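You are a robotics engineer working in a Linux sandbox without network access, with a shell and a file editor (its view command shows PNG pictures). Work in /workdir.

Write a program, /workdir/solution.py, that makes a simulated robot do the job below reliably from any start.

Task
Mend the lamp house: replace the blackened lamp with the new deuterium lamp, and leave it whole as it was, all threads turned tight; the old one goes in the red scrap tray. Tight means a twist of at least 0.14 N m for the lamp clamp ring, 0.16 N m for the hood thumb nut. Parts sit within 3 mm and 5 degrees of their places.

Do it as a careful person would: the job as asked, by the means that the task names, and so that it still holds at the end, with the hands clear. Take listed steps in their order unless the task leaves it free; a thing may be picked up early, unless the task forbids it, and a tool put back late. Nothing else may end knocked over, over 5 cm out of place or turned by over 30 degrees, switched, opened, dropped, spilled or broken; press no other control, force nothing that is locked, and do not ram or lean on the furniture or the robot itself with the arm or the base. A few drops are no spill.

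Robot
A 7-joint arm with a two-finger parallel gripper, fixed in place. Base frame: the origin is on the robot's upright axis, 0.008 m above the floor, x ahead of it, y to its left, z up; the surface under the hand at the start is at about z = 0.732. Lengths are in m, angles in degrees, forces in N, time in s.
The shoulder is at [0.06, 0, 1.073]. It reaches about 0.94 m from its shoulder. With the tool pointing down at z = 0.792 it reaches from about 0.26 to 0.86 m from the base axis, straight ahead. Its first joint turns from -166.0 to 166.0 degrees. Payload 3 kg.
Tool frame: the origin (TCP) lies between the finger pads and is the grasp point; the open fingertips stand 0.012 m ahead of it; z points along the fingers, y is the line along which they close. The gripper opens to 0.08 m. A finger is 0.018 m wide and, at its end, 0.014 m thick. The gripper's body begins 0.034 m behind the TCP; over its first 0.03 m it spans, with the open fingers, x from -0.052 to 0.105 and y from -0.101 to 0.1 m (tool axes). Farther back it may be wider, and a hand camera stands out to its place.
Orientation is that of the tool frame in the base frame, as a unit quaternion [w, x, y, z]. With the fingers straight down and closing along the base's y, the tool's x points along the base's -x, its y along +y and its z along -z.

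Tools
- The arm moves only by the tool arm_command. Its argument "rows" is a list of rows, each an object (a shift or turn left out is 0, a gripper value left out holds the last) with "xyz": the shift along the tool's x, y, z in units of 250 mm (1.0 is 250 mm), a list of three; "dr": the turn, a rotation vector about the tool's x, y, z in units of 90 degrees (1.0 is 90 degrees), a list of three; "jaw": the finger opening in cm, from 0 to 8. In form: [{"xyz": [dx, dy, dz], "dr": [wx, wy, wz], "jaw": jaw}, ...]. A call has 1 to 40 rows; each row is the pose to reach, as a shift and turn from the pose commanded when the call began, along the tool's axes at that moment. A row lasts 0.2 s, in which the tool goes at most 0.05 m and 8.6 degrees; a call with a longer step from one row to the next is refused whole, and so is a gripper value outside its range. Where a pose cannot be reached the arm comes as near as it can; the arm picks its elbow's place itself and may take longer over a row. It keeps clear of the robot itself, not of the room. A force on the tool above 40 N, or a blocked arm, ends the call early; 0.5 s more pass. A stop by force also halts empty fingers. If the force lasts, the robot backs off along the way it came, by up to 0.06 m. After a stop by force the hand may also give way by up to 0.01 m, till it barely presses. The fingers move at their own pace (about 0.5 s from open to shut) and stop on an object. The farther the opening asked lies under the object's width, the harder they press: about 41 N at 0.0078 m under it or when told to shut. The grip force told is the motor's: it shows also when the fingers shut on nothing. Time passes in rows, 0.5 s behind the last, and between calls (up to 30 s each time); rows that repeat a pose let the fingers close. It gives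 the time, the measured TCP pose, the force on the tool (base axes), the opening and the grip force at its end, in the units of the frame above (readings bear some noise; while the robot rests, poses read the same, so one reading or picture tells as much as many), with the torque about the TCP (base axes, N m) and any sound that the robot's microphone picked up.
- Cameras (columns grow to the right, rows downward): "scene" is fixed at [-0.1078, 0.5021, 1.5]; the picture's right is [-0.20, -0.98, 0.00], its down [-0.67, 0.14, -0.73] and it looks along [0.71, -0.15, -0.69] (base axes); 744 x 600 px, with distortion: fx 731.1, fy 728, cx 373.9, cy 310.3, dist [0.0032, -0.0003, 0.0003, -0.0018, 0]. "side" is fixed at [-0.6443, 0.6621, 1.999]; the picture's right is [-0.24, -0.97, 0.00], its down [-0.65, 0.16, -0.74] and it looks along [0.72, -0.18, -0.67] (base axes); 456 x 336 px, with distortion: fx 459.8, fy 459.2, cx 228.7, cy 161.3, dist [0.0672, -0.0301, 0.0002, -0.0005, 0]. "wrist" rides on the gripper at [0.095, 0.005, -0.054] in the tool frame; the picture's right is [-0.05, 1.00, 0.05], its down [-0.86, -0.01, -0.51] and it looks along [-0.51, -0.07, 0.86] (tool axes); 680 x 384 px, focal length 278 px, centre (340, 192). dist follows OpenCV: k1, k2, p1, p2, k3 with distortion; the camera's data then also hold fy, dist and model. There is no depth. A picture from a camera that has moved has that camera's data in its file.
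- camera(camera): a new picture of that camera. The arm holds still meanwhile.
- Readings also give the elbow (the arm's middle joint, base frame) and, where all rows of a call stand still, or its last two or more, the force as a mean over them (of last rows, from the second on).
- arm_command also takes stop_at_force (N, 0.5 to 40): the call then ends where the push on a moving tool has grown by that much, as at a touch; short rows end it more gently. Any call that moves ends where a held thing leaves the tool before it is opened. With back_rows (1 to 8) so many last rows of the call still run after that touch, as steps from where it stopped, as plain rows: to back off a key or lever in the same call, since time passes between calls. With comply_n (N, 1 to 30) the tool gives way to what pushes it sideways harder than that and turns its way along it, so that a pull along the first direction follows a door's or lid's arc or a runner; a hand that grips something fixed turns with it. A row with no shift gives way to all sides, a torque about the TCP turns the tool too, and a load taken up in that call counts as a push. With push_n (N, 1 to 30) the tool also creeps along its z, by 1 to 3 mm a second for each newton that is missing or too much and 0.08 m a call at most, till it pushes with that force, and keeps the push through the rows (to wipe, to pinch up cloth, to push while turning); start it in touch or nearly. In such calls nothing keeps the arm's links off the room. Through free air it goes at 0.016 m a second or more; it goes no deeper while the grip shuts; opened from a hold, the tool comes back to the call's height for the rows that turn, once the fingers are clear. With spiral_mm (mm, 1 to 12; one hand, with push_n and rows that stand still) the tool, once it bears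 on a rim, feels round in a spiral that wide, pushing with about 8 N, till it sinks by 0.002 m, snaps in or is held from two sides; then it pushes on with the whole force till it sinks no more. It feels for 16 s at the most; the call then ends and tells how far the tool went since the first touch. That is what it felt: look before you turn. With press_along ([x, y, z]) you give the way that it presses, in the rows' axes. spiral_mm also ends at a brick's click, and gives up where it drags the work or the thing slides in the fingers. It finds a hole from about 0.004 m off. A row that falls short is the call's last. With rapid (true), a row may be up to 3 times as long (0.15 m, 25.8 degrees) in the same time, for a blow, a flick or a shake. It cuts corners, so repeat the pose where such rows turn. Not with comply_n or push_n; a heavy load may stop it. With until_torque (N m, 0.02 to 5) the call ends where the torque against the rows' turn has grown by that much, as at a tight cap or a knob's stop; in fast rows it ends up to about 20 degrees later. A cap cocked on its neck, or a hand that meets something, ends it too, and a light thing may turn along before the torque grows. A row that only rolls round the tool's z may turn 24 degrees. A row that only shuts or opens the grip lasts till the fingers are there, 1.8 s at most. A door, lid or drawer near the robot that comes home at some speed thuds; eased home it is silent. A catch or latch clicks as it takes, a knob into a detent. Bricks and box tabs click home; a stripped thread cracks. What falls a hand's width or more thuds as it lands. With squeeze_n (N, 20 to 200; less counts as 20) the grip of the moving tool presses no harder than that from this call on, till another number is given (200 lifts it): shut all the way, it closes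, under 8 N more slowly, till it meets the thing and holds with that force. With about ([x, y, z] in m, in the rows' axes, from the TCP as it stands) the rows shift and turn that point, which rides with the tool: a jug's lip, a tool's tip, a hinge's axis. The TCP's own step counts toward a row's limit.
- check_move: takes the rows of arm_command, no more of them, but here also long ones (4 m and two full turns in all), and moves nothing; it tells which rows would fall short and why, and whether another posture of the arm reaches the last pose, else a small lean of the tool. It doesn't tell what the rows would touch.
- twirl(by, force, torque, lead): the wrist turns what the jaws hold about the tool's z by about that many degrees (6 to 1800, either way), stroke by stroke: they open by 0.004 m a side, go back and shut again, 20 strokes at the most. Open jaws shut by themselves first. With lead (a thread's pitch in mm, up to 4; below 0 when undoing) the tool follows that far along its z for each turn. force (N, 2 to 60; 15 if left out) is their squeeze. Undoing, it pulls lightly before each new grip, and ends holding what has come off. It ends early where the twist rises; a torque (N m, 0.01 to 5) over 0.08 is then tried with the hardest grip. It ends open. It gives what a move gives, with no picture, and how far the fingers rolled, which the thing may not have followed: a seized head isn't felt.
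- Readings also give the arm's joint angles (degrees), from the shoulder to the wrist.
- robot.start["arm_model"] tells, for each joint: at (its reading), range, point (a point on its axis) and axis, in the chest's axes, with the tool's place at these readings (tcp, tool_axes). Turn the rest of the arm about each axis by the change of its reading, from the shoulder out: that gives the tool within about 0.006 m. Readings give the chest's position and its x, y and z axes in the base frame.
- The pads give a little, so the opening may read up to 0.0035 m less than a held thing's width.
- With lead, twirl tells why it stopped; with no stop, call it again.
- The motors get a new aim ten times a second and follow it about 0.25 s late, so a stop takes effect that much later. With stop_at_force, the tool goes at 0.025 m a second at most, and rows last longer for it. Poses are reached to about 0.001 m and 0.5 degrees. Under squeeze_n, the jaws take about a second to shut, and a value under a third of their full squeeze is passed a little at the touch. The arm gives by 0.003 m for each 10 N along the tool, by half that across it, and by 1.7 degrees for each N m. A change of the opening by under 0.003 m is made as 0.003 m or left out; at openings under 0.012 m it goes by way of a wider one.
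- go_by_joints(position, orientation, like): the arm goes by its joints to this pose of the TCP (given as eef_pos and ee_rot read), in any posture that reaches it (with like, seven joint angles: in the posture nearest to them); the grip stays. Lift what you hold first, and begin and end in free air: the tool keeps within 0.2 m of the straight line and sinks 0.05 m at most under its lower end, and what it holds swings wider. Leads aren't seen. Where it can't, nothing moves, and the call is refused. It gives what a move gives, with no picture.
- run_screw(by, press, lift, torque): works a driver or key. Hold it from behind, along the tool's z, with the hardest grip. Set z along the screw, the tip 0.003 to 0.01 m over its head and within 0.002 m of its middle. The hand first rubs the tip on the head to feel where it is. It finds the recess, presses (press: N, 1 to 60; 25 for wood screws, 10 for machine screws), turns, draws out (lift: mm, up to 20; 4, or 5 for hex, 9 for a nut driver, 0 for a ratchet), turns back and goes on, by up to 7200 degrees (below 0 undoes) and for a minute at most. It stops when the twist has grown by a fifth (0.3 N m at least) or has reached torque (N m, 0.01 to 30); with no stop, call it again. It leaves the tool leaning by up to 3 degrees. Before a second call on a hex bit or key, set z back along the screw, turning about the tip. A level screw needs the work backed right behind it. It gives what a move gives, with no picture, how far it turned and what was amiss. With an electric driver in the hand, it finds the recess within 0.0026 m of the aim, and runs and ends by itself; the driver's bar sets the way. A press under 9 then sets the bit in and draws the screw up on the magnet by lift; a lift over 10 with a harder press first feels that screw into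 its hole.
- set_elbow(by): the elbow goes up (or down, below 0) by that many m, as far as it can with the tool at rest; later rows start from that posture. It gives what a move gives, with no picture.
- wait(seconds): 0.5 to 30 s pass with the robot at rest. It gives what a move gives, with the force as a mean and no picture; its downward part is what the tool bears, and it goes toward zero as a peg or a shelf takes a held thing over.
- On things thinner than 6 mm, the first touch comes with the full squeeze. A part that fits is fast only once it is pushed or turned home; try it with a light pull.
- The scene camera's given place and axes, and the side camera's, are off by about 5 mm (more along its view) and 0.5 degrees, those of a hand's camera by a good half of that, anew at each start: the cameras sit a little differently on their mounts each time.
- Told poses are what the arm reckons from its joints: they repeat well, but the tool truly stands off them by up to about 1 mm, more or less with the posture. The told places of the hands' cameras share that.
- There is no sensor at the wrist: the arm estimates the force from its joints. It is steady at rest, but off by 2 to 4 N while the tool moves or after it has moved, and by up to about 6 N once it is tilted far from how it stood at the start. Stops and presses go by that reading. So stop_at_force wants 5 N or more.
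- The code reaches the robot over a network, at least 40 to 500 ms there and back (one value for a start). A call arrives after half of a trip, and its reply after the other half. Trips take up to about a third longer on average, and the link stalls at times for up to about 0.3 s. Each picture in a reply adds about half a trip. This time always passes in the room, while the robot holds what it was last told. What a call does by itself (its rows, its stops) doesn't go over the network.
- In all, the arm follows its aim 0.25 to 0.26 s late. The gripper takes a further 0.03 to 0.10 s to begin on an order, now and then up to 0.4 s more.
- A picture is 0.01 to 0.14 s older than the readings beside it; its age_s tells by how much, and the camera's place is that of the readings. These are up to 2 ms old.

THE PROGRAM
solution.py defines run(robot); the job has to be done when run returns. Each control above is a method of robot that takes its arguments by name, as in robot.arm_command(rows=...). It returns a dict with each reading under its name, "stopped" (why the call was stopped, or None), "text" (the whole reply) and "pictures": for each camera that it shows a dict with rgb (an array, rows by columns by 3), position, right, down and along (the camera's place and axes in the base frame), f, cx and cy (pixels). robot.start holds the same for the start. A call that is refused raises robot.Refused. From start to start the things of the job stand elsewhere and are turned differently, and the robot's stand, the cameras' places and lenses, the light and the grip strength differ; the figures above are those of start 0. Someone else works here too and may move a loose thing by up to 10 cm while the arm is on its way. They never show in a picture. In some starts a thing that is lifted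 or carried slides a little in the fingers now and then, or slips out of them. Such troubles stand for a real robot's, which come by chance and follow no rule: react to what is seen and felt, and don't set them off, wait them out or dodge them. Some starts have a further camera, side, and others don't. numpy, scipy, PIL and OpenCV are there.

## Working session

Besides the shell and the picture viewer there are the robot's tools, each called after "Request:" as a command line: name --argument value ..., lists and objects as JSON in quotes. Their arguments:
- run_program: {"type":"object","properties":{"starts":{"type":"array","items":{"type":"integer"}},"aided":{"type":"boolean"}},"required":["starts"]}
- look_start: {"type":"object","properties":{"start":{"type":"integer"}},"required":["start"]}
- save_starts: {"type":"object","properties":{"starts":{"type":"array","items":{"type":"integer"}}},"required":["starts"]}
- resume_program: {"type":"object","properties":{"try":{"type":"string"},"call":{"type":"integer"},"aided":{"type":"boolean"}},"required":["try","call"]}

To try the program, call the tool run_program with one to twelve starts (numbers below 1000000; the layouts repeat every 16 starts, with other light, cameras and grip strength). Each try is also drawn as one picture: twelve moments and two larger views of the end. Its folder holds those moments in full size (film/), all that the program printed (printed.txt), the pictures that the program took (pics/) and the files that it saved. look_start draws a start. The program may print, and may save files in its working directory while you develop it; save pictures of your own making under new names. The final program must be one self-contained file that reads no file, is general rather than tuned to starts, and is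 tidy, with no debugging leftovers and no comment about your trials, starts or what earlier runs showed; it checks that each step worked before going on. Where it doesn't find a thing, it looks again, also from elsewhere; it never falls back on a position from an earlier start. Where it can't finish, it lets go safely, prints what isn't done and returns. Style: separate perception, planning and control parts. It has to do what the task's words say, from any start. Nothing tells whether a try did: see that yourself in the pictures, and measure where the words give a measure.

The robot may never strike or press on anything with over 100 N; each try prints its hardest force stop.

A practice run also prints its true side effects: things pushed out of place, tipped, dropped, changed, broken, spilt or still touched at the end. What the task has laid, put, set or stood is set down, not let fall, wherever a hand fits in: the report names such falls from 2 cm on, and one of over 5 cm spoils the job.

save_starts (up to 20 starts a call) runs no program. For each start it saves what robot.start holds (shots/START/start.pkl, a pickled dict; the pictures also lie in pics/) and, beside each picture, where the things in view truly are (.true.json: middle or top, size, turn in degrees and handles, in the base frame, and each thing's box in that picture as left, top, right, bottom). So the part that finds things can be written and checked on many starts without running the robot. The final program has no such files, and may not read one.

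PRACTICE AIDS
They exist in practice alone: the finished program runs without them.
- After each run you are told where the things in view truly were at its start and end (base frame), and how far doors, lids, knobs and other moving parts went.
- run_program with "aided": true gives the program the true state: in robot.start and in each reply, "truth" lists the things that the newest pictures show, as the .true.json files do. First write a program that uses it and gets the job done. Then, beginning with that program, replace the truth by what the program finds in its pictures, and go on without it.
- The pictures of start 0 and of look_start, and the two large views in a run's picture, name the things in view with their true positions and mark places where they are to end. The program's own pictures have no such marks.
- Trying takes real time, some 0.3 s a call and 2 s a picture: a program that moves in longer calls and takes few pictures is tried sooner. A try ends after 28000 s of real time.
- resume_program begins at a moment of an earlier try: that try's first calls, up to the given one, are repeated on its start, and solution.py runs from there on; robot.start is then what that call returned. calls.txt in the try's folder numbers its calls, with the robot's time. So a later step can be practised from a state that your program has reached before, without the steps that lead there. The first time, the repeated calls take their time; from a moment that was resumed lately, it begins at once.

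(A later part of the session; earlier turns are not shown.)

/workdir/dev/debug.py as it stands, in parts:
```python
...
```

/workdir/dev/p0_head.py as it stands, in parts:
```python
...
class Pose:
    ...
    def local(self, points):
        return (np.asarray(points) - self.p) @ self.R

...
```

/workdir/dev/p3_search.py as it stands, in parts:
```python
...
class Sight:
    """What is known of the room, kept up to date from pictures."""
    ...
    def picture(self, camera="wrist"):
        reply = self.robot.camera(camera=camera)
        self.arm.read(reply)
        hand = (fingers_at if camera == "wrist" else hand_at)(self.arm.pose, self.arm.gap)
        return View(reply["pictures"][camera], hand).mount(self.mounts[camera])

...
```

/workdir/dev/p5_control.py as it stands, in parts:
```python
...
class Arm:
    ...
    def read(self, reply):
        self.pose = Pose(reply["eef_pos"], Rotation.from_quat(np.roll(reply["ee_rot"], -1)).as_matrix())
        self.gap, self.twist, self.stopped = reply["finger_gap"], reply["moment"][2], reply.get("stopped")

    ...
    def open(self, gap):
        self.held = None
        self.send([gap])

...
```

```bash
        """Draw the hand and its load out into free air."""
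        arm = self.arm
        goal = self.plan.hover(arm.aim, arm.gap, arm.held, least=0)
        if length(goal.p - arm.aim.p) > 0 and arm.ease(goal):
            raise Mishap("the hand is caught on its way up")

    def look_from(self, tool):
        self.travel(tool)
        return self.sight.picture()

    def pictures_round(self, near):
        for tool in self.plan.lookouts(near):
            yield self.look_from(tool)
            yield self.sight.picture("scene")

    def stand_clear(self):
        bearing, out, _, spin, _ = to_polar(self.arm.aim)
        self.travel(from_polar(bearing, min(out, 0.45), self.sight.level + 0.3, spin, 0))

    def survey(self):
        sight = self.sight
        sight.things.clear()
        overview = sight.picture("scene")
        for view in itertools.chain([overview], self.pictures_round(self.arm.pose.p)):
            if house := sight.find_house(view):
                break
        else:
            raise Mishap("the lamp house is nowhere to be seen")
        sight.level = house.pose.p[2]
        sight.note(house)
        sight.find_leaflet(view)
        views = [self.look_from(self.plan.viewpoint(house.pose.p, height, spin))
                 for height, spin in ((0.27, 0), (0.19, -85), (0.19, 5), (0.19, 95), (0.19, 185))]
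        if sight.measure_house(views, house) < SEEN:
            raise Mishap("the lamp house does not look as it should")
        self.feel_height()
        sight.align_scene(overview)
        sight.find_leaflet(overview)
        for name, shape in (("tray", TRAY), ("holder", HOLDER), ("new lamp", NEW_LAMP)):
            thing = Thing(name, shape, house.pose, sight.things["base"].scale)
            if finds := sight.finds(overview, thing):
                sight.note(finds[0][1])
            elif name != "holder":
                sight.lose(thing)
        sight.map_table([overview, *views])
        self.find_lost()

    def feel_height(self):
        """Touch the hood with the fingertips on either side of a nut, to learn the true height."""
        nut, hood = self.sight.things["left nut"], self.sight.things["hood"]
        point = at_height(nut.pose.p, self.sight.level + HOOD_TOP * hood.scale + 0.012)
        tool = tool_pose(point, min((spin_for(point, side * hood.pose.R[:, 1]) for side in (-1, 1)),
                                    key=lambda spin: abs(spin - np.mean(SPINS))))
        self.arm.open(0.038)
        self.travel(tool.shifted(0.04 * UP))
        self.arm.ease(tool.shifted(0.012 * UP))
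        if not self.arm.ease(tool.shifted(-0.014 * UP), 0.0015) or abs(self.arm.pose.p[2] - point[2]) > 0.011:
            raise Mishap("the hood is not felt where it is seen")
        rise = self.arm.pose.p[2] - point[2]
        self.arm.shift(0.04 * UP)
        self.sight.correct_height(rise)

    def find_lost(self):
        for thing in list(self.sight.lost.values()):
            self.sight.note(self.look_for(thing))

    def look_for(self, thing):
        """Search the table, and then what stands on it, from one place after another."""
        sight, tried = self.sight, []
        for view in self.pictures_round(thing.middle):
            for guess in sight.guesses(view, thing):
                if all(length(guess.middle - place) > 0.01 for place in tried):
                    tried.append(guess.middle)
                    if found := self.inspect(guess):
                        return found
        raise Mishap(f"the {thing.name} is nowhere to be seen")

    def inspect(self, guess):
        """Look at a place closely from two sides; the thing that is there, or None."""
        spin = np.clip(spin_of(self.arm.aim), SPINS[0], SPINS[1])
        height = guess.top - self.sight.level + 0.05
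        return self.sight.identify([self.look_from(self.plan.viewpoint(guess.middle, height, spin))
                                    for spin in (spin, spin + (100 if spin < 90 else -100))], guess)

    def approach(self, name, choose):
        """Hover over a thing until it is seen where it is taken to be; the tool pose chosen for it."""
        sight, arm = self.sight, self.arm
        for _ in range(5):
            self.find_lost()
            thing = sight.things[name]
            if not (tool := choose(thing)):
                raise Mishap(f"there is no room for the hand at the {name}")
            gap = arm.gap if arm.held else 0.08
            view = self.look_from(self.plan.hover(tool, gap, arm.held, least=0.035))
            sight.check(view, name)
            sight.refresh(view)
            if name in sight.things and (better := choose(sight.things[name])):
                if length(better.p - tool.p) < 0.004 and length(to_rotvec(better.R.T @ tool.R)) < 6:
                    return better
        raise Mishap(f"the {name} is not seen clearly")

    # Taking and putting

    def take_hold(self, name, target=None):
        sight, arm = self.sight, self.arm
        tool = self.approach(name, lambda thing: self.plan.grasp(thing, target))
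        thing = sight.things[name]
        arm.send([Pose(tool.p + (arm.aim.p - tool.p) @ way_out(tool) * way_out(tool), tool.R), opening_for(thing, tool)])
        if arm.ease(tool) and length(arm.pose.p - tool.p) > 0.002:
            raise Mishap(f"something is in the way of the fingers at the {name}")
        arm.shut(PARTS[name].squeeze)
        if abs(arm.gap - width_of(thing, tool)) > 0.005:
            raise Mishap(f"the fingers have not caught the {name}")
        return thing

    def pick(self, name, target=None):
        """Take the part, off its thread if it is on one, and lift it clear."""
        sight, arm = self.sight, self.arm
        thing = self.take_hold(name, target)
        if PARTS[name].thread and sight.in_house(thing):
            self.strokes(thing).undo()
            top = sight.level + PARTS[name].thread.top * thing.scale + 0.0035
            thing = thing.at(Pose(at_height(thing.pose.p, top), thing.pose.R))
        grip = arm.pose.inverse() @ thing.pose
        arm.held = thing.at(grip.shifted((0, -grip.p[1], 0)))
        del sight.things[name]
        self.rise()
        self.check_grip(sight.picture())

    def check_grip(self, view):
        """See how the part lies in the fingers; whether that is as it was known."""
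        held = self.arm.held
        found = self.sight.in_fingers(view, held)
        self.arm.held = found or held
        return not found or length(found.pose.p - held.pose.p) < 0.002 and abs(lean_of(found) - lean_of(held)) < 3

    def fetch(self, name, target):
        """Get the part into the hand, in a grasp with which it can be put at the target."""
        for _ in range(5):
            self.pick(name, target())
            if self.plan.placing(self.arm.held, target()):
                return
            self.park()
        raise Mishap(f"the {name} cannot be turned the right way")

    def let_go(self):
        sight, arm = self.sight, self.arm
        sight.note(arm.load)
        arm.open(opening_for(arm.held, Pose()))
        self.rise()
        arm.open(0.08)

    def park(self):
        """Set the held part down at a free place on the table."""
        sight, arm = self.sight, self.arm
        for _ in range(3):
            if not (tool := self.plan.parking(arm.held)):
                raise Mishap(f"there is no place for the {arm.held.name}")
            view = self.look_from(self.plan.hover(tool, arm.gap, arm.held))
            sight.refresh(view)
            if self.check_grip(view) and self.plan.clearance(tool.shifted(0.003 * UP), arm.gap, arm.held) >= 0:
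                break
        if abs(arm.land(tool)) > 0.007:
            raise Mishap(f"the {arm.held.name} does not come to rest on the table")
        self.let_go()

    def free_hand(self):
        """Leave the hand empty and in free air, whatever it was doing."""
        arm = self.arm
        if arm.held:
            arm.held, load = None, arm.load
            arm.shut(PARTS[load.name].squeeze)
            if arm.gap < 0.008:
                self.sight.lose(load)
            else:
                arm.held = load.at(arm.pose.inverse() @ load.pose)
                self.rise()
                self.park()
        if arm.gap < 0.075:
            arm.open(min(0.08, arm.gap + 0.012))
            self.rise()
            arm.open(0.08)

    def strokes(self, part):
        """Prepare to turn the part, which the fingers hold on its thread."""
        arm = self.arm
        seat = self.sight.seated(part.name).pose.p
        gap, spin = arm.gap + 0.009, spin_of(arm.aim)
        lowest = self.plan.lifted(tool_pose(seat + PARTS[part.name].grip * part.scale * UP, spin), gap, 0.008)
        if not lowest:
            raise Mishap(f"there is no room to turn the {part.name}")
        return Strokes(arm, PARTS[part.name].thread, at_height(seat, max(arm.aim.p[2], lowest.p[2])), lowest.p[2],
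                       self.plan.sweep(lowest.p, gap, spin), gap)

    def entry(self, name):
        """Where the part comes to rest when it is lowered into the house."""
        part, thread = self.sight.seated(name), PARTS[name].thread
        return Pose(at_height(part.pose.p, self.sight.level + thread.top * part.scale), part.pose.R) if thread else part.pose

    def insert(self, name):
        """Lower the held part into its seat or onto its thread, feeling round if it does not go at once."""
        arm = self.arm
        tool = self.carry_to("base", lambda: self.entry(name))
        rings = [turn("z", yaw)[:, 0] * radius for radius in (0.0012, 0.0024) for yaw in range(0, 360, 60)]
        for offset in [np.zeros(3), *rings]:
            goal = tool.shifted(offset)
            arm.send([Pose(at_height(goal.p, arm.aim.p[2]), goal.R)] * 2)
            if abs(arm.land(goal)) < 0.0022 and (not PARTS[name].thread or self.catches()):
                return
            arm.shift(0.004 * UP)
        raise Mishap(f"the {name} does not go home")

    def catches(self):
        """Give the held part a first turn about its own axis; whether the thread then holds it."""
        arm = self.arm
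        start, axis = arm.aim, Pose(arm.load.pose.p)
        strokes = self.strokes(arm.load)
        way = [axis @ Pose(R=turn("z", -angle)) @ axis.inverse() @ start
               for angle in np.linspace(0, min(90, spin_of(start) - strokes.low), 8)]
        loose = strokes.comes_off(way)
        arm.send([pose.shifted(0.0035 * UP) for pose in way[::-1]] if loose else way[-1:], rapid=True)
        return not loose

    def carry_to(self, name, target):
        """Bring the held part over the named thing; the tool pose that puts it at the target."""
        return self.approach(name, lambda _: self.plan.placing(self.arm.held, target()))

    # The steps

    def take_off(self, name):
        self.pick(name)
        self.park()

    def in_tray(self):
        return self.sight.things["tray"].pose.shifted(TRAY_FLOOR * UP)

    def scrap(self):
        self.find_lost()
        self.fetch("old lamp", self.in_tray)
        if abs(self.arm.land(self.carry_to("tray", self.in_tray))) > 0.006:
            raise Mishap("the old lamp does not come to rest in the tray")
        self.let_go()

    def put_on(self, name):
        sight, arm, thread = self.sight, self.arm, PARTS[name].thread
        self.find_lost()
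        if not sight.in_house(sight.things[name]):
            self.fetch(name, lambda: self.entry(name))
            self.insert(name)
            part = arm.load
        elif thread:
            part = self.take_hold(name)
        if thread:
            arm.held = None
            sight.note(sight.seated(name))
            self.strokes(part).tighten((part.pose.p[2] - sight.seated(name).pose.p[2]) / thread.pitch * 360)
            self.free_hand()
        elif arm.held:
            self.let_go()
        sight.check(self.look_from(self.plan.hover(arm.aim, 0.08, least=0.01)), name)
        if name in sight.lost or not sight.in_house(sight.things[name]):
            raise Mishap(f"the {name} is not seen in its seat")

    def check(self):
        pass


def run(robot):
    Job(robot).run()
E
python3 - <<'E'
p='/workdir/dev/p0_head.py'; s=open(p).read()
s=s.replace("import cached_property, lru_cache","import cached_property, lru_cache, partial")
s=s.replace("        self.height = self.cloud[:, 2].max()\n","        self.bounds = self.cloud.min(0), self.cloud.max(0)\n        self.height = self.cloud[:, 2].max()\n")
open(p,'w').write(s)
p='/workdir/dev/p4_plan.py'; s=open(p).read()
s=s.replace("        way = UP if held else (UP - tool.R[:, 2]) / length(UP - tool.R[:, 2])\n","        way = UP if held else way_out(tool)\n")
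s=s.replace('''def width_of(''','''def way_out(tool):
    """The direction in which an empty hand leaves a grasp: between upward and backward."""
    return (UP - tool.R[:, 2]) / length(UP - tool.R[:, 2])


def width_of(''')
open(p,'w').write(s)
p='/workdir/dev/p3_search.py'; s=open(p).read()
a=s.index("    def house_in_place("); b=s.index("    def in_fingers(")
s=s[:a]+'''    def check(self, view, name):
        """Note where the picture shows this thing and the held part; if it doesn't, the thing is lost."""
        if self.arm.held:
            self.arm.held = self.in_fingers(view, self.arm.held) or self.arm.held
        thing = self.things[name]
        if name == "base" or self.in_house(thing):
            self.follow_house(view)
            thing = self.things[name]
            if name != "base" and best_fit([view], [thing], LEVEL, self.others(thing))[0] < 0.45:
                self.lose(thing)
        elif found := self.spot(view, thing):
            self.note(found)
        else:
            self.lose(thing)

    def follow_house(self, view):
        """If the house has been moved, move it and all that sits in it."""
        hood = self.things.get("hood")
        body = hood if hood and self.in_house(hood) else self.things["base"]
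        house = [thing for thing in self.things.values() if thing.name == "base" or self.in_house(thing)]
        found = self.track(view, body)
        if found and np.abs(found.cloud - body.cloud).max() > 0.002:
            motion = found.pose @ body.pose.inverse()
            for thing in house:
                self.note(thing.at(motion @ thing.pose))

    def guesses(self, view, thing):
        """Where to look closer for a lost thing: in its seat, on the table, and on what stands there."""
        if thing.name in PARTS and length((thing.middle - self.seated(thing.name).middle)[:2]) < 0.03:
            score, found = best_fit([view], [self.seated(thing.name)], LEVEL, self.others(thing))
            if score > SEEN:
                yield found
        for on in [None, *(other for other in self.others(thing) if other.name in SURFACES)]:
            yield from [found for _, found in self.finds(view, thing, on=on)[:2]]

    def identify(self, views, guess):
        """The thing as these close views show it near the guessed place, or None."""
        others = self.others(guess)
        guesses = [guess, *(found for view in views for _, found in self.finds(view, guess, near=guess.middle)[:3])]
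        score, found = best_fit(views, guesses, SLIDING, others)
        if score < 0.7:
            score, found = best_fit(views, guesses, LOOSE, others, reaches=(9, 7, 5, 4, 3, 2, 2))
        return found if score > SEEN else None

'''+s[b:]
open(p,'w').write(s)
E
cat > dev/debug.py <<'E'


# ---------------------------------------------------------------- development only
import pickle, time, base64, traceback
def _f(v, n=1): return '[' + ' '.join(f'{a:.{n}f}' for a in v) + ']'
_L = {'n': 0, 'clock': 0, 'job': None}
_logf = open('log.txt', 'w')
def _log(*a): print(f"[{_L['n']} t={_L['clock']:.0f}]", *a, file=_logf, flush=True)
def _d(t):
    if isinstance(t, Thing): return f"{t.name}@{_f(t.pose.p * 1e3)} yaw={t.pose.yaw:.1f} tilt={t.pose.tilt:.1f}"
    if isinstance(t, Pose): return f"{_f(t.p * 1e3)} spin={spin_of(t):.0f} tilt={tilt_of(t):.0f}"
    if isinstance(t, (list, tuple)): return '(' + ', '.join(_d(x) for x in t[:4]) + ')'
    if isinstance(t, float): return f"{t:.4f}"
    return '' if isinstance(t, View) or callable(t) else str(t)
def _trace(cls, *names):
    for n in names:
        def w(self, *a, _o=getattr(cls, n), _n=n, **k):
            t = time.process_time()
            try: r = _o(self, *a, **k)
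            except Mishap as m:
                _log(' ', _n, *map(_d, a), 'MISHAP', m); raise
            _log(' ', _n, *map(_d, a), '->', _d(r), f'cpu={time.process_time() - t:.1f}'); return r
        setattr(cls, n, w)
_read = Arm.read
def _read2(self, r):
    _read(self, r); _L['clock'] = r['clock']; _L['reply'] = r; _L['n'] += 1
Arm.read = _read2
_send = Arm.send
def _send2(self, steps, **o):
    try: _send(self, steps, **o)
    finally:
        r = _L['reply']
        _log('    .', len(steps), {k: v for k, v in o.items() if k != 'rapid'} or '', _d(self.pose), 'e=' + _f((self.pose.p - self.aim.p) * 1e3), 'F=' + _f(r['wrist_force']), f"Mz={self.twist} gap={self.gap * 1e3:.1f} g={r['grip_force']}", (self.stopped or '')[:70], _f(r['joint angles'], 0) if abs(tilt_of(self.pose)) > 5 else '')
Arm.send = _send2
_bf = best_fit
def best_fit(views, guesses, freedom, others, **o):
    guesses = list(guesses); r = _bf(views, guesses, freedom, others, **o); who = traceback.extract_stack(limit=2)[0].name
    if r[1] is not None and who != 'finds': _log('     fit', who, f'{r[0]:.2f}', r[1].name, 'd=' + _f((r[1].pose.p - guesses[0].pose.p) * 1e3), _f(to_rotvec(r[1].pose.R @ guesses[0].pose.R.T)))
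    return r
_trace(Job, 'take_hold', 'park', 'insert', 'catches', 'look_for', 'inspect', 'approach', 'pick')
_trace(Arm, 'land'); _trace(Strokes, 'undo', 'tighten'); _trace(Planner, 'grasp', 'parking', 'sweep')
_trace(Sight, 'finds', 'in_fingers', 'measure_house', 'correct_height', 'lose', 'find_house')
SHAPES = {k: v for k, v in list(globals().items()) if isinstance(v, Shape)}
def _pack(t): return (t.name, [k for k, v in SHAPES.items() if v is t.shape][0], t.pose.p.tolist(), t.pose.R.tolist(), float(t.scale))
def _unpack(t): return Thing(t[0], SHAPES[t[1]], Pose(t[2], t[3]), t[4])
_steps = Job.steps
def _steps2(self):
    S = self.sight; first = 0
    if STATE:
        d = pickle.loads(base64.b64decode(STATE)); first = d['i']; _L['n'] = d['n']
        S.mounts = {k: np.array(v) for k, v in d['mounts'].items()}; S.level = d['level']; S.table = np.array(d['table']); self.arm.aim = Pose(*d['aim'])
        for t in d['things']: S.note(_unpack(t))
    else: _L['n'] = 0
    seen = set()
    def wrap_step(i, text, fn):
        def g():
            _log('STEP', i, text)
            if i not in seen:
                seen.add(i); print(f"{i}@{_L['n']}/{_L['clock']:.0f}s", end=' ')
                pickle.dump(dict(i=i, n=_L['n'], mounts={k: v.tolist() for k, v in S.mounts.items()}, level=float(S.level), table=np.round(S.table, 5).tolist(), aim=(self.arm.aim.p.tolist(), self.arm.aim.R.tolist()), things=[_pack(t) for t in S.things.values()]), open(f'state{i}.pkl', 'wb'))
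                if i == 1: _log('mount', _f(S.mounts['wrist'][:3] * 1e3), _f(S.mounts['wrist'][3:], 2), S.level, S.things['base'].scale, *map(_d, S.things.values()))
                HOOK(self, i)
            fn()
        return text, g
    return [wrap_step(i, *s) for i, s in enumerate(_steps(self))][first:LAST]
Job.steps = _steps2
def HOOK(job, i): pass
E
cat > dev/build.py <<'E'
# build.py final | build.py dev [last=N] [state=runs/X/stateN.pkl] [hook=file]
import sys,glob,base64,pickle
o=dict(a.split('=') for a in sys.argv[2:])
s=''.join(open(f).read() for f in sorted(glob.glob('/workdir/dev/p[0-9]_*.py')))
if sys.argv[1]=='dev':
    st=open(o['state'],'rb').read() if 'state' in o else None
    if st: print('resume at call',pickle.loads(st)['n'])
    s+=open('/workdir/dev/debug.py').read()+f"LAST = {o.get('last')}\nSTATE = {st and base64.b64encode(st)!r}\n"
    if 'hook' in o: s+=open(o['hook']).read()
open('/workdir/solution.py','w').write(s); compile(s,'solution.py','exec'); print(s.count('\n'),'lines')
E
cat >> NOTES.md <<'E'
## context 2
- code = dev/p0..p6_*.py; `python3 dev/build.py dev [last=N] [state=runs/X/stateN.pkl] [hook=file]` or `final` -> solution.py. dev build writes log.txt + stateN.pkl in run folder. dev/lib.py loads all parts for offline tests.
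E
python3 dev/build.py dev last=4
```

```text
1732 lines
```

Request:
run_program --starts '[6]'

```text
start 6: the program crashed; ended at 0 s after 1 calls; force stops 0; side effects: none; picture: runs/014_start6/film.png
truly, at the start (base frame, m): new deuterium lamp middle [0.433, 0.47, 0.771], turned 1.0 degrees; lamp hood middle [0.604, 0.336, 0.816], turned -36.0 degrees; hood thumb nut middle [0.562, 0.367, 0.855], turned 76.0 degrees; hood thumb nut middle [0.646, 0.306, 0.856], turned -73.0 degrees; red scrap tray top [0.805, 0.166, 0.743], turned -63.0 degrees
truly, at the end (base frame, m): new deuterium lamp middle [0.433, 0.47, 0.771], turned 1.0 degrees; lamp hood middle [0.604, 0.336, 0.816], turned -36.0 degrees; hood thumb nut middle [0.562, 0.367, 0.855], turned 76.0 degrees; hood thumb nut middle [0.646, 0.306, 0.856], turned -73.0 degrees; red scrap tray top [0.805, 0.166, 0.743], turned -63.0 degrees
0@0/0s Traceback (most recent call last):
  File "<frozen runpy>", line 203, in _run_module_as_main
  File "<frozen runpy>", line 88, in _run_code
  File "solution.py", line 1663, in run
    Job(robot).run()
    ~~~~~~~~~~~~~~^^
  File "solution.py", line 1374, in run
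    while steps and self.attempt(steps[0][1], ATTEMPTS):
                    ~~~~~~~~~~~~^^^^^^^^^^^^^^^^^^^^^^^
  File "solution.py", line 1383, in attempt
    step()
    ~~~~^^
  File "solution.py", line 1726, in g
    fn()
    ~~^^
  File "solution.py", line 1417, in survey
    overview = sight.picture("scene")
  File "solution.py", line 714, in picture
    self.arm.read(reply)
    ~~~~~~~~~~~~~^^^^^^^
  File "solution.py", line 1689, in _read2
    _read(self, r); _L['clock'] = r['clock']; _L['reply'] = r; _L['n'] += 1
    ~~~~~^^^^^^^^^
  File "solution.py", line 1203, in read
    self.pose = Pose(reply["eef_pos"], Rotation.from_quat(np.roll(reply["ee_rot"], -1)).as_matrix())
                     ~~~~~^^^^^^^^^^^
KeyError: 'eef_pos'
```

```bash
cd /workdir && wc -l dev/p*.py && python3 - <<'E'
p='/workdir/dev/p3_search.py'; s=open(p).read()
s=s.replace('''        reply = self.robot.camera(camera=camera)
        self.arm.read(reply)
''','''        reply = self.robot.camera(camera=camera)
''')
open(p,'w').write(s)
p='/workdir/dev/debug.py'; s=open(p).read()
s=s.replace('''_bf = best_fit
''','''_pic = Sight.picture
def _pic2(self, camera='wrist'):
    v = _pic(self, camera); _L['n'] += 1
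    _log('    PIC', camera, _f(self.arm.pose.local(v.told.p) * 1e3) if camera == 'wrist' else ''); return v
Sight.picture = _pic2
_bf = best_fit
''')
open(p,'w').write(s)
E
python3 dev/build.py dev last=4
```

```text
  299 dev/p0_head.py
   77 dev/p1_shapes.py
  247 dev/p2_percept.py
  298 dev/p3_search.py
  252 dev/p4_plan.py
  177 dev/p5_control.py
  313 dev/p6_job.py
 1663 total
1736 lines
```

Request:
run_program --starts '[6]'

```text
start 6: the program ran to its end; ended at 279 s after 112 calls; force stops 0; side effects: lh nut is still touched; picture: runs/015_start6/film.png
truly, at the start (base frame, m): new deuterium lamp middle [0.433, 0.47, 0.771], turned 1.0 degrees; lamp hood middle [0.604, 0.336, 0.816], turned -36.0 degrees; hood thumb nut middle [0.562, 0.367, 0.855], turned 76.0 degrees; hood thumb nut middle [0.646, 0.306, 0.856], turned -73.0 degrees; red scrap tray top [0.805, 0.166, 0.743], turned -63.0 degrees
truly, at the end (base frame, m): new deuterium lamp middle [0.433, 0.47, 0.771], turned 1.0 degrees; lamp hood middle [0.605, 0.337, 0.816], turned -36.0 degrees; hood thumb nut middle [0.474, 0.225, 0.748], turned -11.0 degrees; hood thumb nut middle [0.577, 0.164, 0.749], turned -55.0 degrees; red scrap tray top [0.805, 0.166, 0.743], turned -63.0 degrees; lamp house base middle [0.607, 0.334, 0.796], turned -36.0 degrees; red scrap tray middle [0.805, 0.166, 0.754], turned -63.0 degrees; leaflet middle [0.765, 0.553, 0.868], turned -59.0 degrees
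0@0/0s 1@20/40s 2@45/129s Trouble: the right nut does not come to rest on the table.
Trouble: the right nut does not come to rest on the table.
Trouble: the right nut does not come to rest on the table.
Trouble: the right nut does not come to rest on the table.
Trouble: the right nut does not come to rest on the table.
Trouble: the right nut does not come to rest on the table.
Trouble: the right nut does not come to rest on the table.
Trouble: the right nut does not come to rest on the table.
Trouble: the right nut does not come to rest on the table.
Not done: take off the right nut; take off the hood
```

```bash
cd /workdir && head -135 runs/015_start6/log.txt | grep -v "grasp\|PIC" | sed 's/stopped in row/STOP/; s/the force on the tool changed.*//; s/{.stop_at_force.: 6}/g/' | cut -c1-190
```

```text
[0 t=0] STEP 0 find the lamp house, the tray and the new lamp
[1 t=0]      fit find_house 0.88 base d=[1.1 -1.4 0.1] [0.0 0.0 -6.4]
[1 t=0]   find_house  -> base@[601.1 337.8 740.1] yaw=-36.4 tilt=0.0 cpu=2.9
[1 t=0]      fit find_leaflet 0.99 leaflet d=[1.1 3.5 0.0] [-0.0 -0.0 1.8]
[2 t=8]     . 11  [600.3 338.6 1010.2] spin=-0 tilt=-0 e=[-0.8 0.8 0.1] F=[0.1 -0.3 -0.1] Mz=-0.29 gap=80.1 g=0.1  
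[4 t=10]     . 7  [601.3 338.0 930.3] spin=-85 tilt=0 e=[0.2 0.2 0.2] F=[0.4 0.4 0.4] Mz=0.02 gap=80.1 g=0.1  
[6 t=13]     . 7  [600.8 337.5 930.3] spin=5 tilt=-0 e=[-0.3 -0.3 0.2] F=[-1.7 0.9 0.1] Mz=-0.23 gap=80.1 g=0.1  
[8 t=16]     . 7  [600.9 338.1 930.0] spin=95 tilt=0 e=[-0.2 0.3 -0.1] F=[-1.3 0.4 -0.4] Mz=-0.22 gap=80.1 g=0.0  
[10 t=18]     . 7  [600.9 338.1 930.2] spin=185 tilt=0 e=[-0.2 0.3 0.1] F=[-0.1 0.3 -1.3] Mz=-0.1 gap=80.1 g=0.0  
[11 t=18]      fit measure_house 0.89 base d=[-0.6 0.7 -0.8] [0.0 0.0 0.5]
[11 t=18]   measure_house (, , , ) base@[601.1 337.8 740.1] yaw=-36.4 tilt=0.0 -> 0.8020 cpu=0.5
[12 t=21]     . 1  [601.0 337.8 930.3] spin=185 tilt=0 e=[-0.0 -0.1 0.2] F=[-0.1 0.2 -1.2] Mz=-0.11 gap=37.8 g=0.0  
[13 t=23]     . 6  [562.6 365.8 898.7] spin=108 tilt=0 e=[0.1 -0.5 0.6] F=[0.3 -0.4 0.2] Mz=-0.22 gap=37.8 g=0.0  
[14 t=26]     . 8 g [562.2 366.6 870.3] spin=108 tilt=0 e=[-0.3 0.3 0.2] F=[-1.3 1.0 0.5] Mz=-0.11 gap=37.8 g=0.0  
[15 t=28]     . 18 g [562.2 366.9 858.2] spin=108 tilt=0 e=[-0.3 0.6 -0.0] F=[-0.6 0.4 1.4] Mz=0.03 gap=37.8 g=0.1 STOP 11: 
[16 t=30]     . 10 g [562.3 366.9 858.2] spin=108 tilt=0 e=[-0.2 0.6 0.0] F=[-0.5 0.1 0.8] Mz=-0.07 gap=37.8 g=0.0 STOP 4: 
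[17 t=32]     . 5  [562.8 366.0 897.9] spin=108 tilt=0 e=[0.3 -0.3 -0.3] F=[-0.5 -0.1 0.0] Mz=-0.35 gap=37.8 g=0.1  
[18 t=32]   correct_height 0.0001 -> None cpu=0.0
[18 t=32]      fit align_scene 0.88 base d=[-0.5 0.8 0.0] [0.0 0.0 -0.5]
[18 t=32]      fit find_leaflet 0.99 leaflet d=[-6.9 3.1 0.0] [0.0 -0.0 1.4]
[18 t=32]   finds  tray@[601.1 337.8 740.1] yaw=-36.4 tilt=0.0 -> ((0.7110, tray@[806.5 163.4 737.3] yaw=119.2 tilt=0.0)) cpu=0.8
[18 t=32]   finds  holder@[601.1 337.8 740.1] yaw=-36.4 tilt=0.0 -> ((0.9275, holder@[443.5 670.6 737.3] yaw=70.4 tilt=0.0)) cpu=0.3
[18 t=32]   finds  new lamp@[601.1 337.8 740.1] yaw=-36.4 tilt=0.0 -> ((0.7887, new lamp@[433.6 471.4 737.3] yaw=-0.0 tilt=0.0), (0.6080, new lamp@[482.7 457.6 755.2] yaw=-14.8 tilt=95.0)) c
[19 t=38]     . 1  [562.4 366.5 897.9] spin=108 tilt=0 e=[-0.1 0.2 -0.3] F=[-0.6 0.1 -0.2] Mz=-0.33 gap=49.8 g=0.0  
[20 t=40]     . 1  [562.4 366.5 897.9] spin=108 tilt=0 e=[-0.1 0.2 -0.3] F=[-0.6 0.1 -0.2] Mz=-0.33 gap=79.8 g=0.1  
[20 t=40] STEP 1 take off the left nut
[20 t=40] mount [0.8 0.5 1.3] [0.16 0.22 0.11] 0.7373394236259088 0.9932534340701747 base@[604.5 335.9 737.3] yaw=-36.0 tilt=0.0 leaflet@[693.8 503.7 737.3] yaw=-59.6 tilt=30.0 hood@[604.5 3
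[21 t=41]     . 2  [562.3 366.7 896.6] spin=108 tilt=0 e=[-0.2 0.4 0.3] F=[-0.2 -0.6 0.1] Mz=-0.37 gap=79.8 g=0.0  
[22 t=41]      fit track 0.94 hood d=[0.4 0.2 0.0] [0.0 0.0 -0.0]
[22 t=41]      fit check 0.79 left nut d=[0.4 0.3 0.2] [0.0 0.0 -0.0]
[22 t=41]   approach left nut  -> [562.5 366.3 861.3] spin=108 tilt=0 cpu=0.4
[23 t=44]     . 2  [562.4 366.8 896.8] spin=108 tilt=0 e=[-0.1 0.5 0.4] F=[-0.1 -0.4 0.6] Mz=-0.37 gap=36.9 g=0.1  
[24 t=46]     . 9 g [562.8 366.3 860.8] spin=108 tilt=0 e=[0.3 -0.0 -0.5] F=[-1.4 0.6 0.8] Mz=-0.09 gap=36.9 g=0.1  
[25 t=48]     . 2 {'squeeze_n': 42} [562.7 366.4 860.9] spin=108 tilt=0 e=[0.2 0.1 -0.4] F=[-1.5 0.4 0.8] Mz=-0.05 gap=22.2 g=42.7  
[25 t=48]   take_hold left nut None -> left nut@[562.5 366.3 846.4] yaw=-36.0 tilt=0.0 cpu=0.4
[25 t=48]   sweep [0.5623826  0.36642924 0.8610988 ] 0.0312 107.9309 -> (-96.0691, 209.9309) cpu=0.5
[26 t=55]     . 29  [562.4 366.5 862.3] spin=210 tilt=-0 e=[0.0 0.1 -3.4] F=[1.3 1.1 -8.6] Mz=-0.14 gap=22.5 g=43.1  
[27 t=63]     . 34  [562.4 366.7 862.6] spin=210 tilt=0 e=[0.0 0.3 -3.9] F=[1.1 2.1 -10.0] Mz=-0.22 gap=22.8 g=42.8  
[28 t=71]     . 34  [562.6 366.6 863.9] spin=210 tilt=-0 e=[0.2 0.2 -3.5] F=[0.0 1.4 -7.5] Mz=-0.2 gap=22.5 g=42.7  
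[29 t=79]     . 34  [562.1 365.8 864.9] spin=210 tilt=-0 e=[-0.3 -0.6 -3.3] F=[-0.4 -3.5 -6.8] Mz=-0.29 gap=22.8 g=43.0  
[30 t=86]     . 34  [562.2 366.0 865.8] spin=210 tilt=-0 e=[-0.2 -0.4 -3.3] F=[1.2 1.9 -7.4] Mz=-0.17 gap=22.2 g=43.1  
[31 t=94]     . 34  [562.3 366.3 866.8] spin=210 tilt=0 e=[-0.1 -0.1 -3.1] F=[0.9 1.6 -7.6] Mz=-0.18 gap=23.1 g=43.0  
[32 t=102]     . 34  [562.5 366.8 867.3] spin=210 tilt=0 e=[0.1 0.4 -3.5] F=[0.3 0.5 -9.0] Mz=-0.28 gap=22.2 g=43.2  
[33 t=110]     . 34  [562.2 366.0 871.4] spin=210 tilt=-0 e=[-0.2 -0.4 -0.2] F=[-1.4 1.3 0.5] Mz=-0.3 gap=23.1 g=42.7  
[33 t=110]   undo -> None cpu=0.1
[34 t=112]     . 6 g [562.7 366.7 892.1] spin=210 tilt=-0 e=[0.3 0.3 0.5] F=[-0.8 0.4 -1.1] Mz=-0.23 gap=23.1 g=43.1  
[35 t=112]      fit in_fingers 0.67 left nut d=[-0.5 -0.8 0.9] [-1.1 0.5 0.0]
[35 t=112]      fit in_fingers 0.66 left nut d=[0.4 1.1 0.3] [8.3 -3.7 0.0]
[35 t=112]   in_fingers  left nut@[0.5 0.0 16.3] yaw=102.2 tilt=179.8 -> left nut@[-0.5 -0.1 15.4] yaw=102.2 tilt=178.9 cpu=0.2
[35 t=112]   pick left nut -> None cpu=1.1
[35 t=112]   parking left nut@[-0.5 -0.1 15.4] yaw=102.2 tilt=178.9 -> [464.7 215.9 752.8] spin=195 tilt=1 cpu=0.1
[36 t=116]     . 10  [464.9 215.7 772.8] spin=195 tilt=1 e=[0.2 -0.2 0.0] F=[-1.7 0.2 0.3] Mz=-0.2 gap=23.1 g=42.7  
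[37 t=116]      fit in_fingers 0.75 left nut d=[0.5 -0.0 0.6] [-0.4 0.5 -0.0]
[37 t=116]      fit in_fingers 0.84 left nut d=[-7.8 -7.6 -6.2] [1.8 -1.8 -0.0]
[37 t=116]   in_fingers  left nut@[-0.5 -0.1 15.4] yaw=102.2 tilt=178.9 -> left nut@[-14.1 0.0 21.1] yaw=102.1 tilt=171.5 cpu=0.2
[37 t=116]   parking left nut@[-14.1 0.0 21.1] yaw=102.1 tilt=171.5 -> [472.4 223.3 760.3] spin=195 tilt=9 cpu=0.1
[38 t=118]     . 2  [472.9 223.0 780.6] spin=195 tilt=8 e=[0.5 -0.3 0.3] F=[-0.9 -0.1 -1.1] Mz=-0.26 gap=23.1 g=43.8  [-14 29 31 141 -58 12 -153]
[39 t=118]      fit in_fingers 0.76 left nut d=[0.8 0.9 0.0] [0.8 -0.9 0.0]
[39 t=118]      fit in_fingers 0.77 left nut d=[3.8 3.7 -1.6] [6.8 -7.2 -0.0]
[39 t=118]   in_fingers  left nut@[-14.1 0.0 21.1] yaw=102.1 tilt=171.5 -> left nut@[-12.9 -0.1 21.3] yaw=102.1 tilt=172.8 cpu=0.2
[40 t=120]     . 5 g [472.1 223.0 766.0] spin=195 tilt=8 e=[-0.3 -0.3 -0.3] F=[-1.5 0.1 0.2] Mz=-0.09 gap=23.1 g=42.8  [-11 31 28 140 -62 11 -150]
[41 t=123]     . 10 g [472.1 223.3 755.6] spin=195 tilt=8 e=[-0.3 0.0 -0.0] F=[-0.4 0.1 1.0] Mz=-0.07 gap=23.1 g=43.1 STOP 10: 
[42 t=124]     . 3 g [472.2 223.3 755.5] spin=195 tilt=8 e=[-0.2 0.0 -0.0] F=[0.1 0.2 1.3] Mz=-0.07 gap=23.1 g=43.2 STOP 3: 
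[42 t=124]   land [472.4 223.3 760.3] spin=195 tilt=9 -> -0.0048 cpu=0.0
[43 t=126]     . 1  [472.2 223.3 755.5] spin=195 tilt=8 e=[-0.2 0.0 -0.0] F=[0.0 0.2 1.3] Mz=-0.09 gap=35.1 g=0.1  [-9 33 26 138 -65 10 -147]
[44 t=128]     . 7 g [471.1 222.2 780.6] spin=195 tilt=8 e=[0.1 0.2 0.2] F=[0.1 -1.4 0.0] Mz=-0.27 gap=35.1 g=0.0  [-14 29 31 141 -59 12 -152]
[45 t=129]     . 1  [471.2 222.2 780.5] spin=195 tilt=8 e=[0.2 0.2 0.1] F=[0.1 -1.4 0.0] Mz=-0.22 gap=80.1 g=0.0  [-14 29 31 141 -59 12 -152]
[45 t=129]   park -> None cpu=0.7
[45 t=129] STEP 2 take off the right nut
[46 t=131]     . 7  [645.7 305.8 898.0] spin=146 tilt=0 e=[-0.8 0.4 -0.0] F=[-1.1 0.3 -0.5] Mz=-0.22 gap=80.1 g=0.1  
[47 t=131]      fit track 0.88 hood d=[-1.1 0.2 0.0] [0.0 0.0 -0.0]
[47 t=131]      fit check 0.85 right nut d=[-1.0 0.2 -0.3] [0.0 0.0 0.0]
[47 t=131]   approach right nut  -> [646.5 305.4 863.0] spin=147 tilt=0 cpu=0.4
[48 t=134]     . 2  [646.6 305.3 898.2] spin=146 tilt=0 e=[0.1 -0.1 0.2] F=[-1.0 0.4 -0.5] Mz=-0.15 gap=37.5 g=0.0  
[49 t=136]     . 9 g [646.5 305.5 863.0] spin=146 tilt=0 e=[0.0 0.1 -0.0] F=[-1.7 -0.8 0.3] Mz=-0.14 gap=37.5 g=0.1  
[50 t=138]     . 2 {'squeeze_n': 42} [646.5 305.3 863.1] spin=147 tilt=0 e=[0.0 -0.1 0.1] F=[-1.6 -0.9 0.4] Mz=-0.13 gap=22.5 g=42.9  
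[50 t=138]   take_hold right nut None -> right nut@[646.5 305.4 848.1] yaw=-36.0 tilt=0.0 cpu=0.4
[50 t=138]   sweep [0.64661727 0.30527482 0.8610988 ] 0.0315 146.5129 -> (-97.4871, 208.5129) cpu=0.5
[51 t=145]     . 31  [645.0 304.4 864.1] spin=209 tilt=0 e=[-1.6 -0.9 -3.3] F=[-3.5 2.0 -6.6] Mz=-0.17 gap=22.2 g=43.4  
[52 t=153]     . 34  [645.8 305.5 865.3] spin=209 tilt=-0 e=[-0.8 0.2 -2.9] F=[-2.6 2.2 -5.5] Mz=-0.21 gap=23.1 g=43.3  
[53 t=161]     . 34  [646.0 305.7 865.3] spin=209 tilt=0 e=[-0.6 0.4 -3.8] F=[-1.3 2.1 -8.8] Mz=-0.29 gap=22.2 g=43.0  
[54 t=169]     . 34  [645.7 305.3 867.1] spin=209 tilt=0 e=[-0.9 0.0 -2.8] F=[-3.4 1.6 -6.7] Mz=-0.27 gap=23.1 g=42.9  
[55 t=177]     . 34  [645.7 305.3 867.6] spin=209 tilt=0 e=[-0.9 0.0 -3.2] F=[-3.2 3.2 -7.6] Mz=-0.16 gap=22.2 g=43.8  
[56 t=185]     . 34  [647.0 304.9 871.8] spin=209 tilt=0 e=[0.4 -0.4 0.2] F=[-1.6 0.3 -0.1] Mz=-0.15 gap=23.1 g=43.0  
[56 t=185]   undo -> None cpu=0.1
[57 t=187]     . 6 g [647.1 305.1 891.7] spin=209 tilt=0 e=[0.5 -0.2 0.1] F=[-0.8 -0.7 -0.8] Mz=-0.34 gap=23.1 g=43.1  
[58 t=187]      fit in_fingers 0.70 right nut d=[-0.2 -0.1 1.1] [-1.2 0.8 0.0]
[58 t=187]      fit in_fingers 0.86 right nut d=[-6.7 -10.2 -6.0] [0.8 -0.6 0.0]
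[58 t=187]   in_fingers  right nut@[0.1 0.0 16.7] yaw=92.2 tilt=179.8 -> right nut@[-15.0 0.2 22.5] yaw=92.2 tilt=170.8 cpu=0.2
[58 t=187]   pick right nut -> None cpu=1.2
[58 t=187]   parking right nut@[-15.0 0.2 22.5] yaw=92.2 tilt=170.8 -> [574.0 162.0 762.0] spin=195 tilt=9 cpu=0.1
[59 t=190]     . 9  [574.0 162.2 782.0] spin=195 tilt=9 e=[0.0 0.2 0.0] F=[-0.8 0.0 -0.7] Mz=-0.1 gap=23.1 g=43.2  [-21 35 32 130 -50 17 -160]
[60 t=190]      fit in_fingers 0.76 right nut d=[-0.4 -0.3 -1.2] [0.0 0.0 -0.0]
[60 t=190]      fit in_fingers 0.78 right nut d=[3.6 2.1 -2.7] [4.7 -7.4 -0.1]
[60 t=190]   in_fingers  right nut@[-15.0 0.2 22.5] yaw=92.2 tilt=170.8 -> right nut@[-15.7 0.2 23.7] yaw=92.2 tilt=170.8 cpu=0.2
[60 t=190]   parking right nut@[-15.7 0.2 23.7] yaw=92.2 tilt=170.8 -> [574.3 162.3 763.2] spin=195 tilt=9 cpu=0.1
[61 t=192]     . 2  [574.4 162.4 783.0] spin=195 tilt=9 e=[0.1 0.1 -0.2] F=[-1.5 -0.2 -1.4] Mz=-0.13 gap=23.1 g=42.7  [-21 35 32 130 -50 17 -160]
[62 t=192]      fit in_fingers 0.77 right nut d=[-0.5 -0.4 -0.6] [-0.1 0.1 -0.0]
[62 t=192]      fit in_fingers 0.78 right nut d=[4.4 2.9 -1.9] [5.6 -8.9 -0.1]
[62 t=192]   in_fingers  right nut@[-15.7 0.2 23.7] yaw=92.2 tilt=170.8 -> right nut@[-16.5 0.2 24.2] yaw=92.2 tilt=170.7 cpu=0.2
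[63 t=195]     . 5 g [575.1 161.7 768.8] spin=195 tilt=9 e=[0.8 -0.6 -0.4] F=[-0.6 -1.0 -0.4] Mz=-0.06 gap=23.1 g=42.4  [-19 36 29 129 -52 16 -158]
[64 t=197]     . 10 g [574.7 162.1 755.8] spin=195 tilt=9 e=[0.4 -0.2 0.6] F=[-0.2 -2.1 0.5] Mz=0.02 gap=23.1 g=43.2  [-17 38 27 128 -54 15 -156]
[64 t=197]   land [574.3 162.3 763.2] spin=195 tilt=9 -> -0.0074 cpu=0.0
[64 t=197]   park MISHAP the right nut does not come to rest on the table
[65 t=199]     . 2 {'squeeze_n': 42} [574.7 162.1 755.8] spin=195 tilt=9 e=[0.4 -0.2 0.6] F=[0.0 -1.9 0.5] Mz=0.01 gap=23.1 g=42.7  [-17 38 27 128 -54 15 -156]
[66 t=201]     . 8 g [574.9 162.4 785.6] spin=195 tilt=9 e=[0.6 0.1 0.4] F=[-1.4 -1.0 -0.8] Mz=-0.27 gap=23.1 g=43.0  [-21 34 32 130 -50 17 -160]
[66 t=201]   parking right nut@[-16.5 0.2 24.2] yaw=92.2 tilt=170.7 -> [574.8 162.6 763.8] spin=195 tilt=9 cpu=0.1
[67 t=202]     . 2  [574.8 162.2 784.0] spin=195 tilt=9 e=[-0.0 -0.4 0.2] F=[-1.2 -0.5 -0.4] Mz=-0.25 gap=23.1 g=43.1  [-21 35 32 130 -50 17 -160]
[68 t=202]      fit in_fingers 0.79 right nut d=[0.0 -0.0 0.3] [-0.1 0.1 -0.0]
[68 t=202]      fit in_fingers 0.81 right nut d=[4.1 2.5 -1.8] [5.0 -8.0 -0.0]
[68 t=202]   in_fingers  right nut@[-16.5 0.2 24.2] yaw=92.2 tilt=170.7 -> right nut@[-16.4 0.3 23.8] yaw=92.2 tilt=170.6 cpu=0.2
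[69 t=205]     . 5 g [575.6 162.9 769.9] spin=195 tilt=10 e=[0.8 0.3 0.1] F=[-2.6 -2.4 -0.1] Mz=-0.06 gap=23.1 g=42.8  [-19 36 29 129 -52 16 -158]
[70 t=208]     . 10 g [575.0 162.3 756.0] spin=195 tilt=9 e=[0.2 -0.3 0.2] F=[-1.4 -1.2 -1.1] Mz=-0.32 gap=23.1 g=43.1  [-17 38 27 128 -55 15 -156]
[70 t=208]   land [574.8 162.6 763.8] spin=195 tilt=9 -> -0.0078 cpu=0.0
[70 t=208]   park MISHAP the right nut does not come to rest on the table
```

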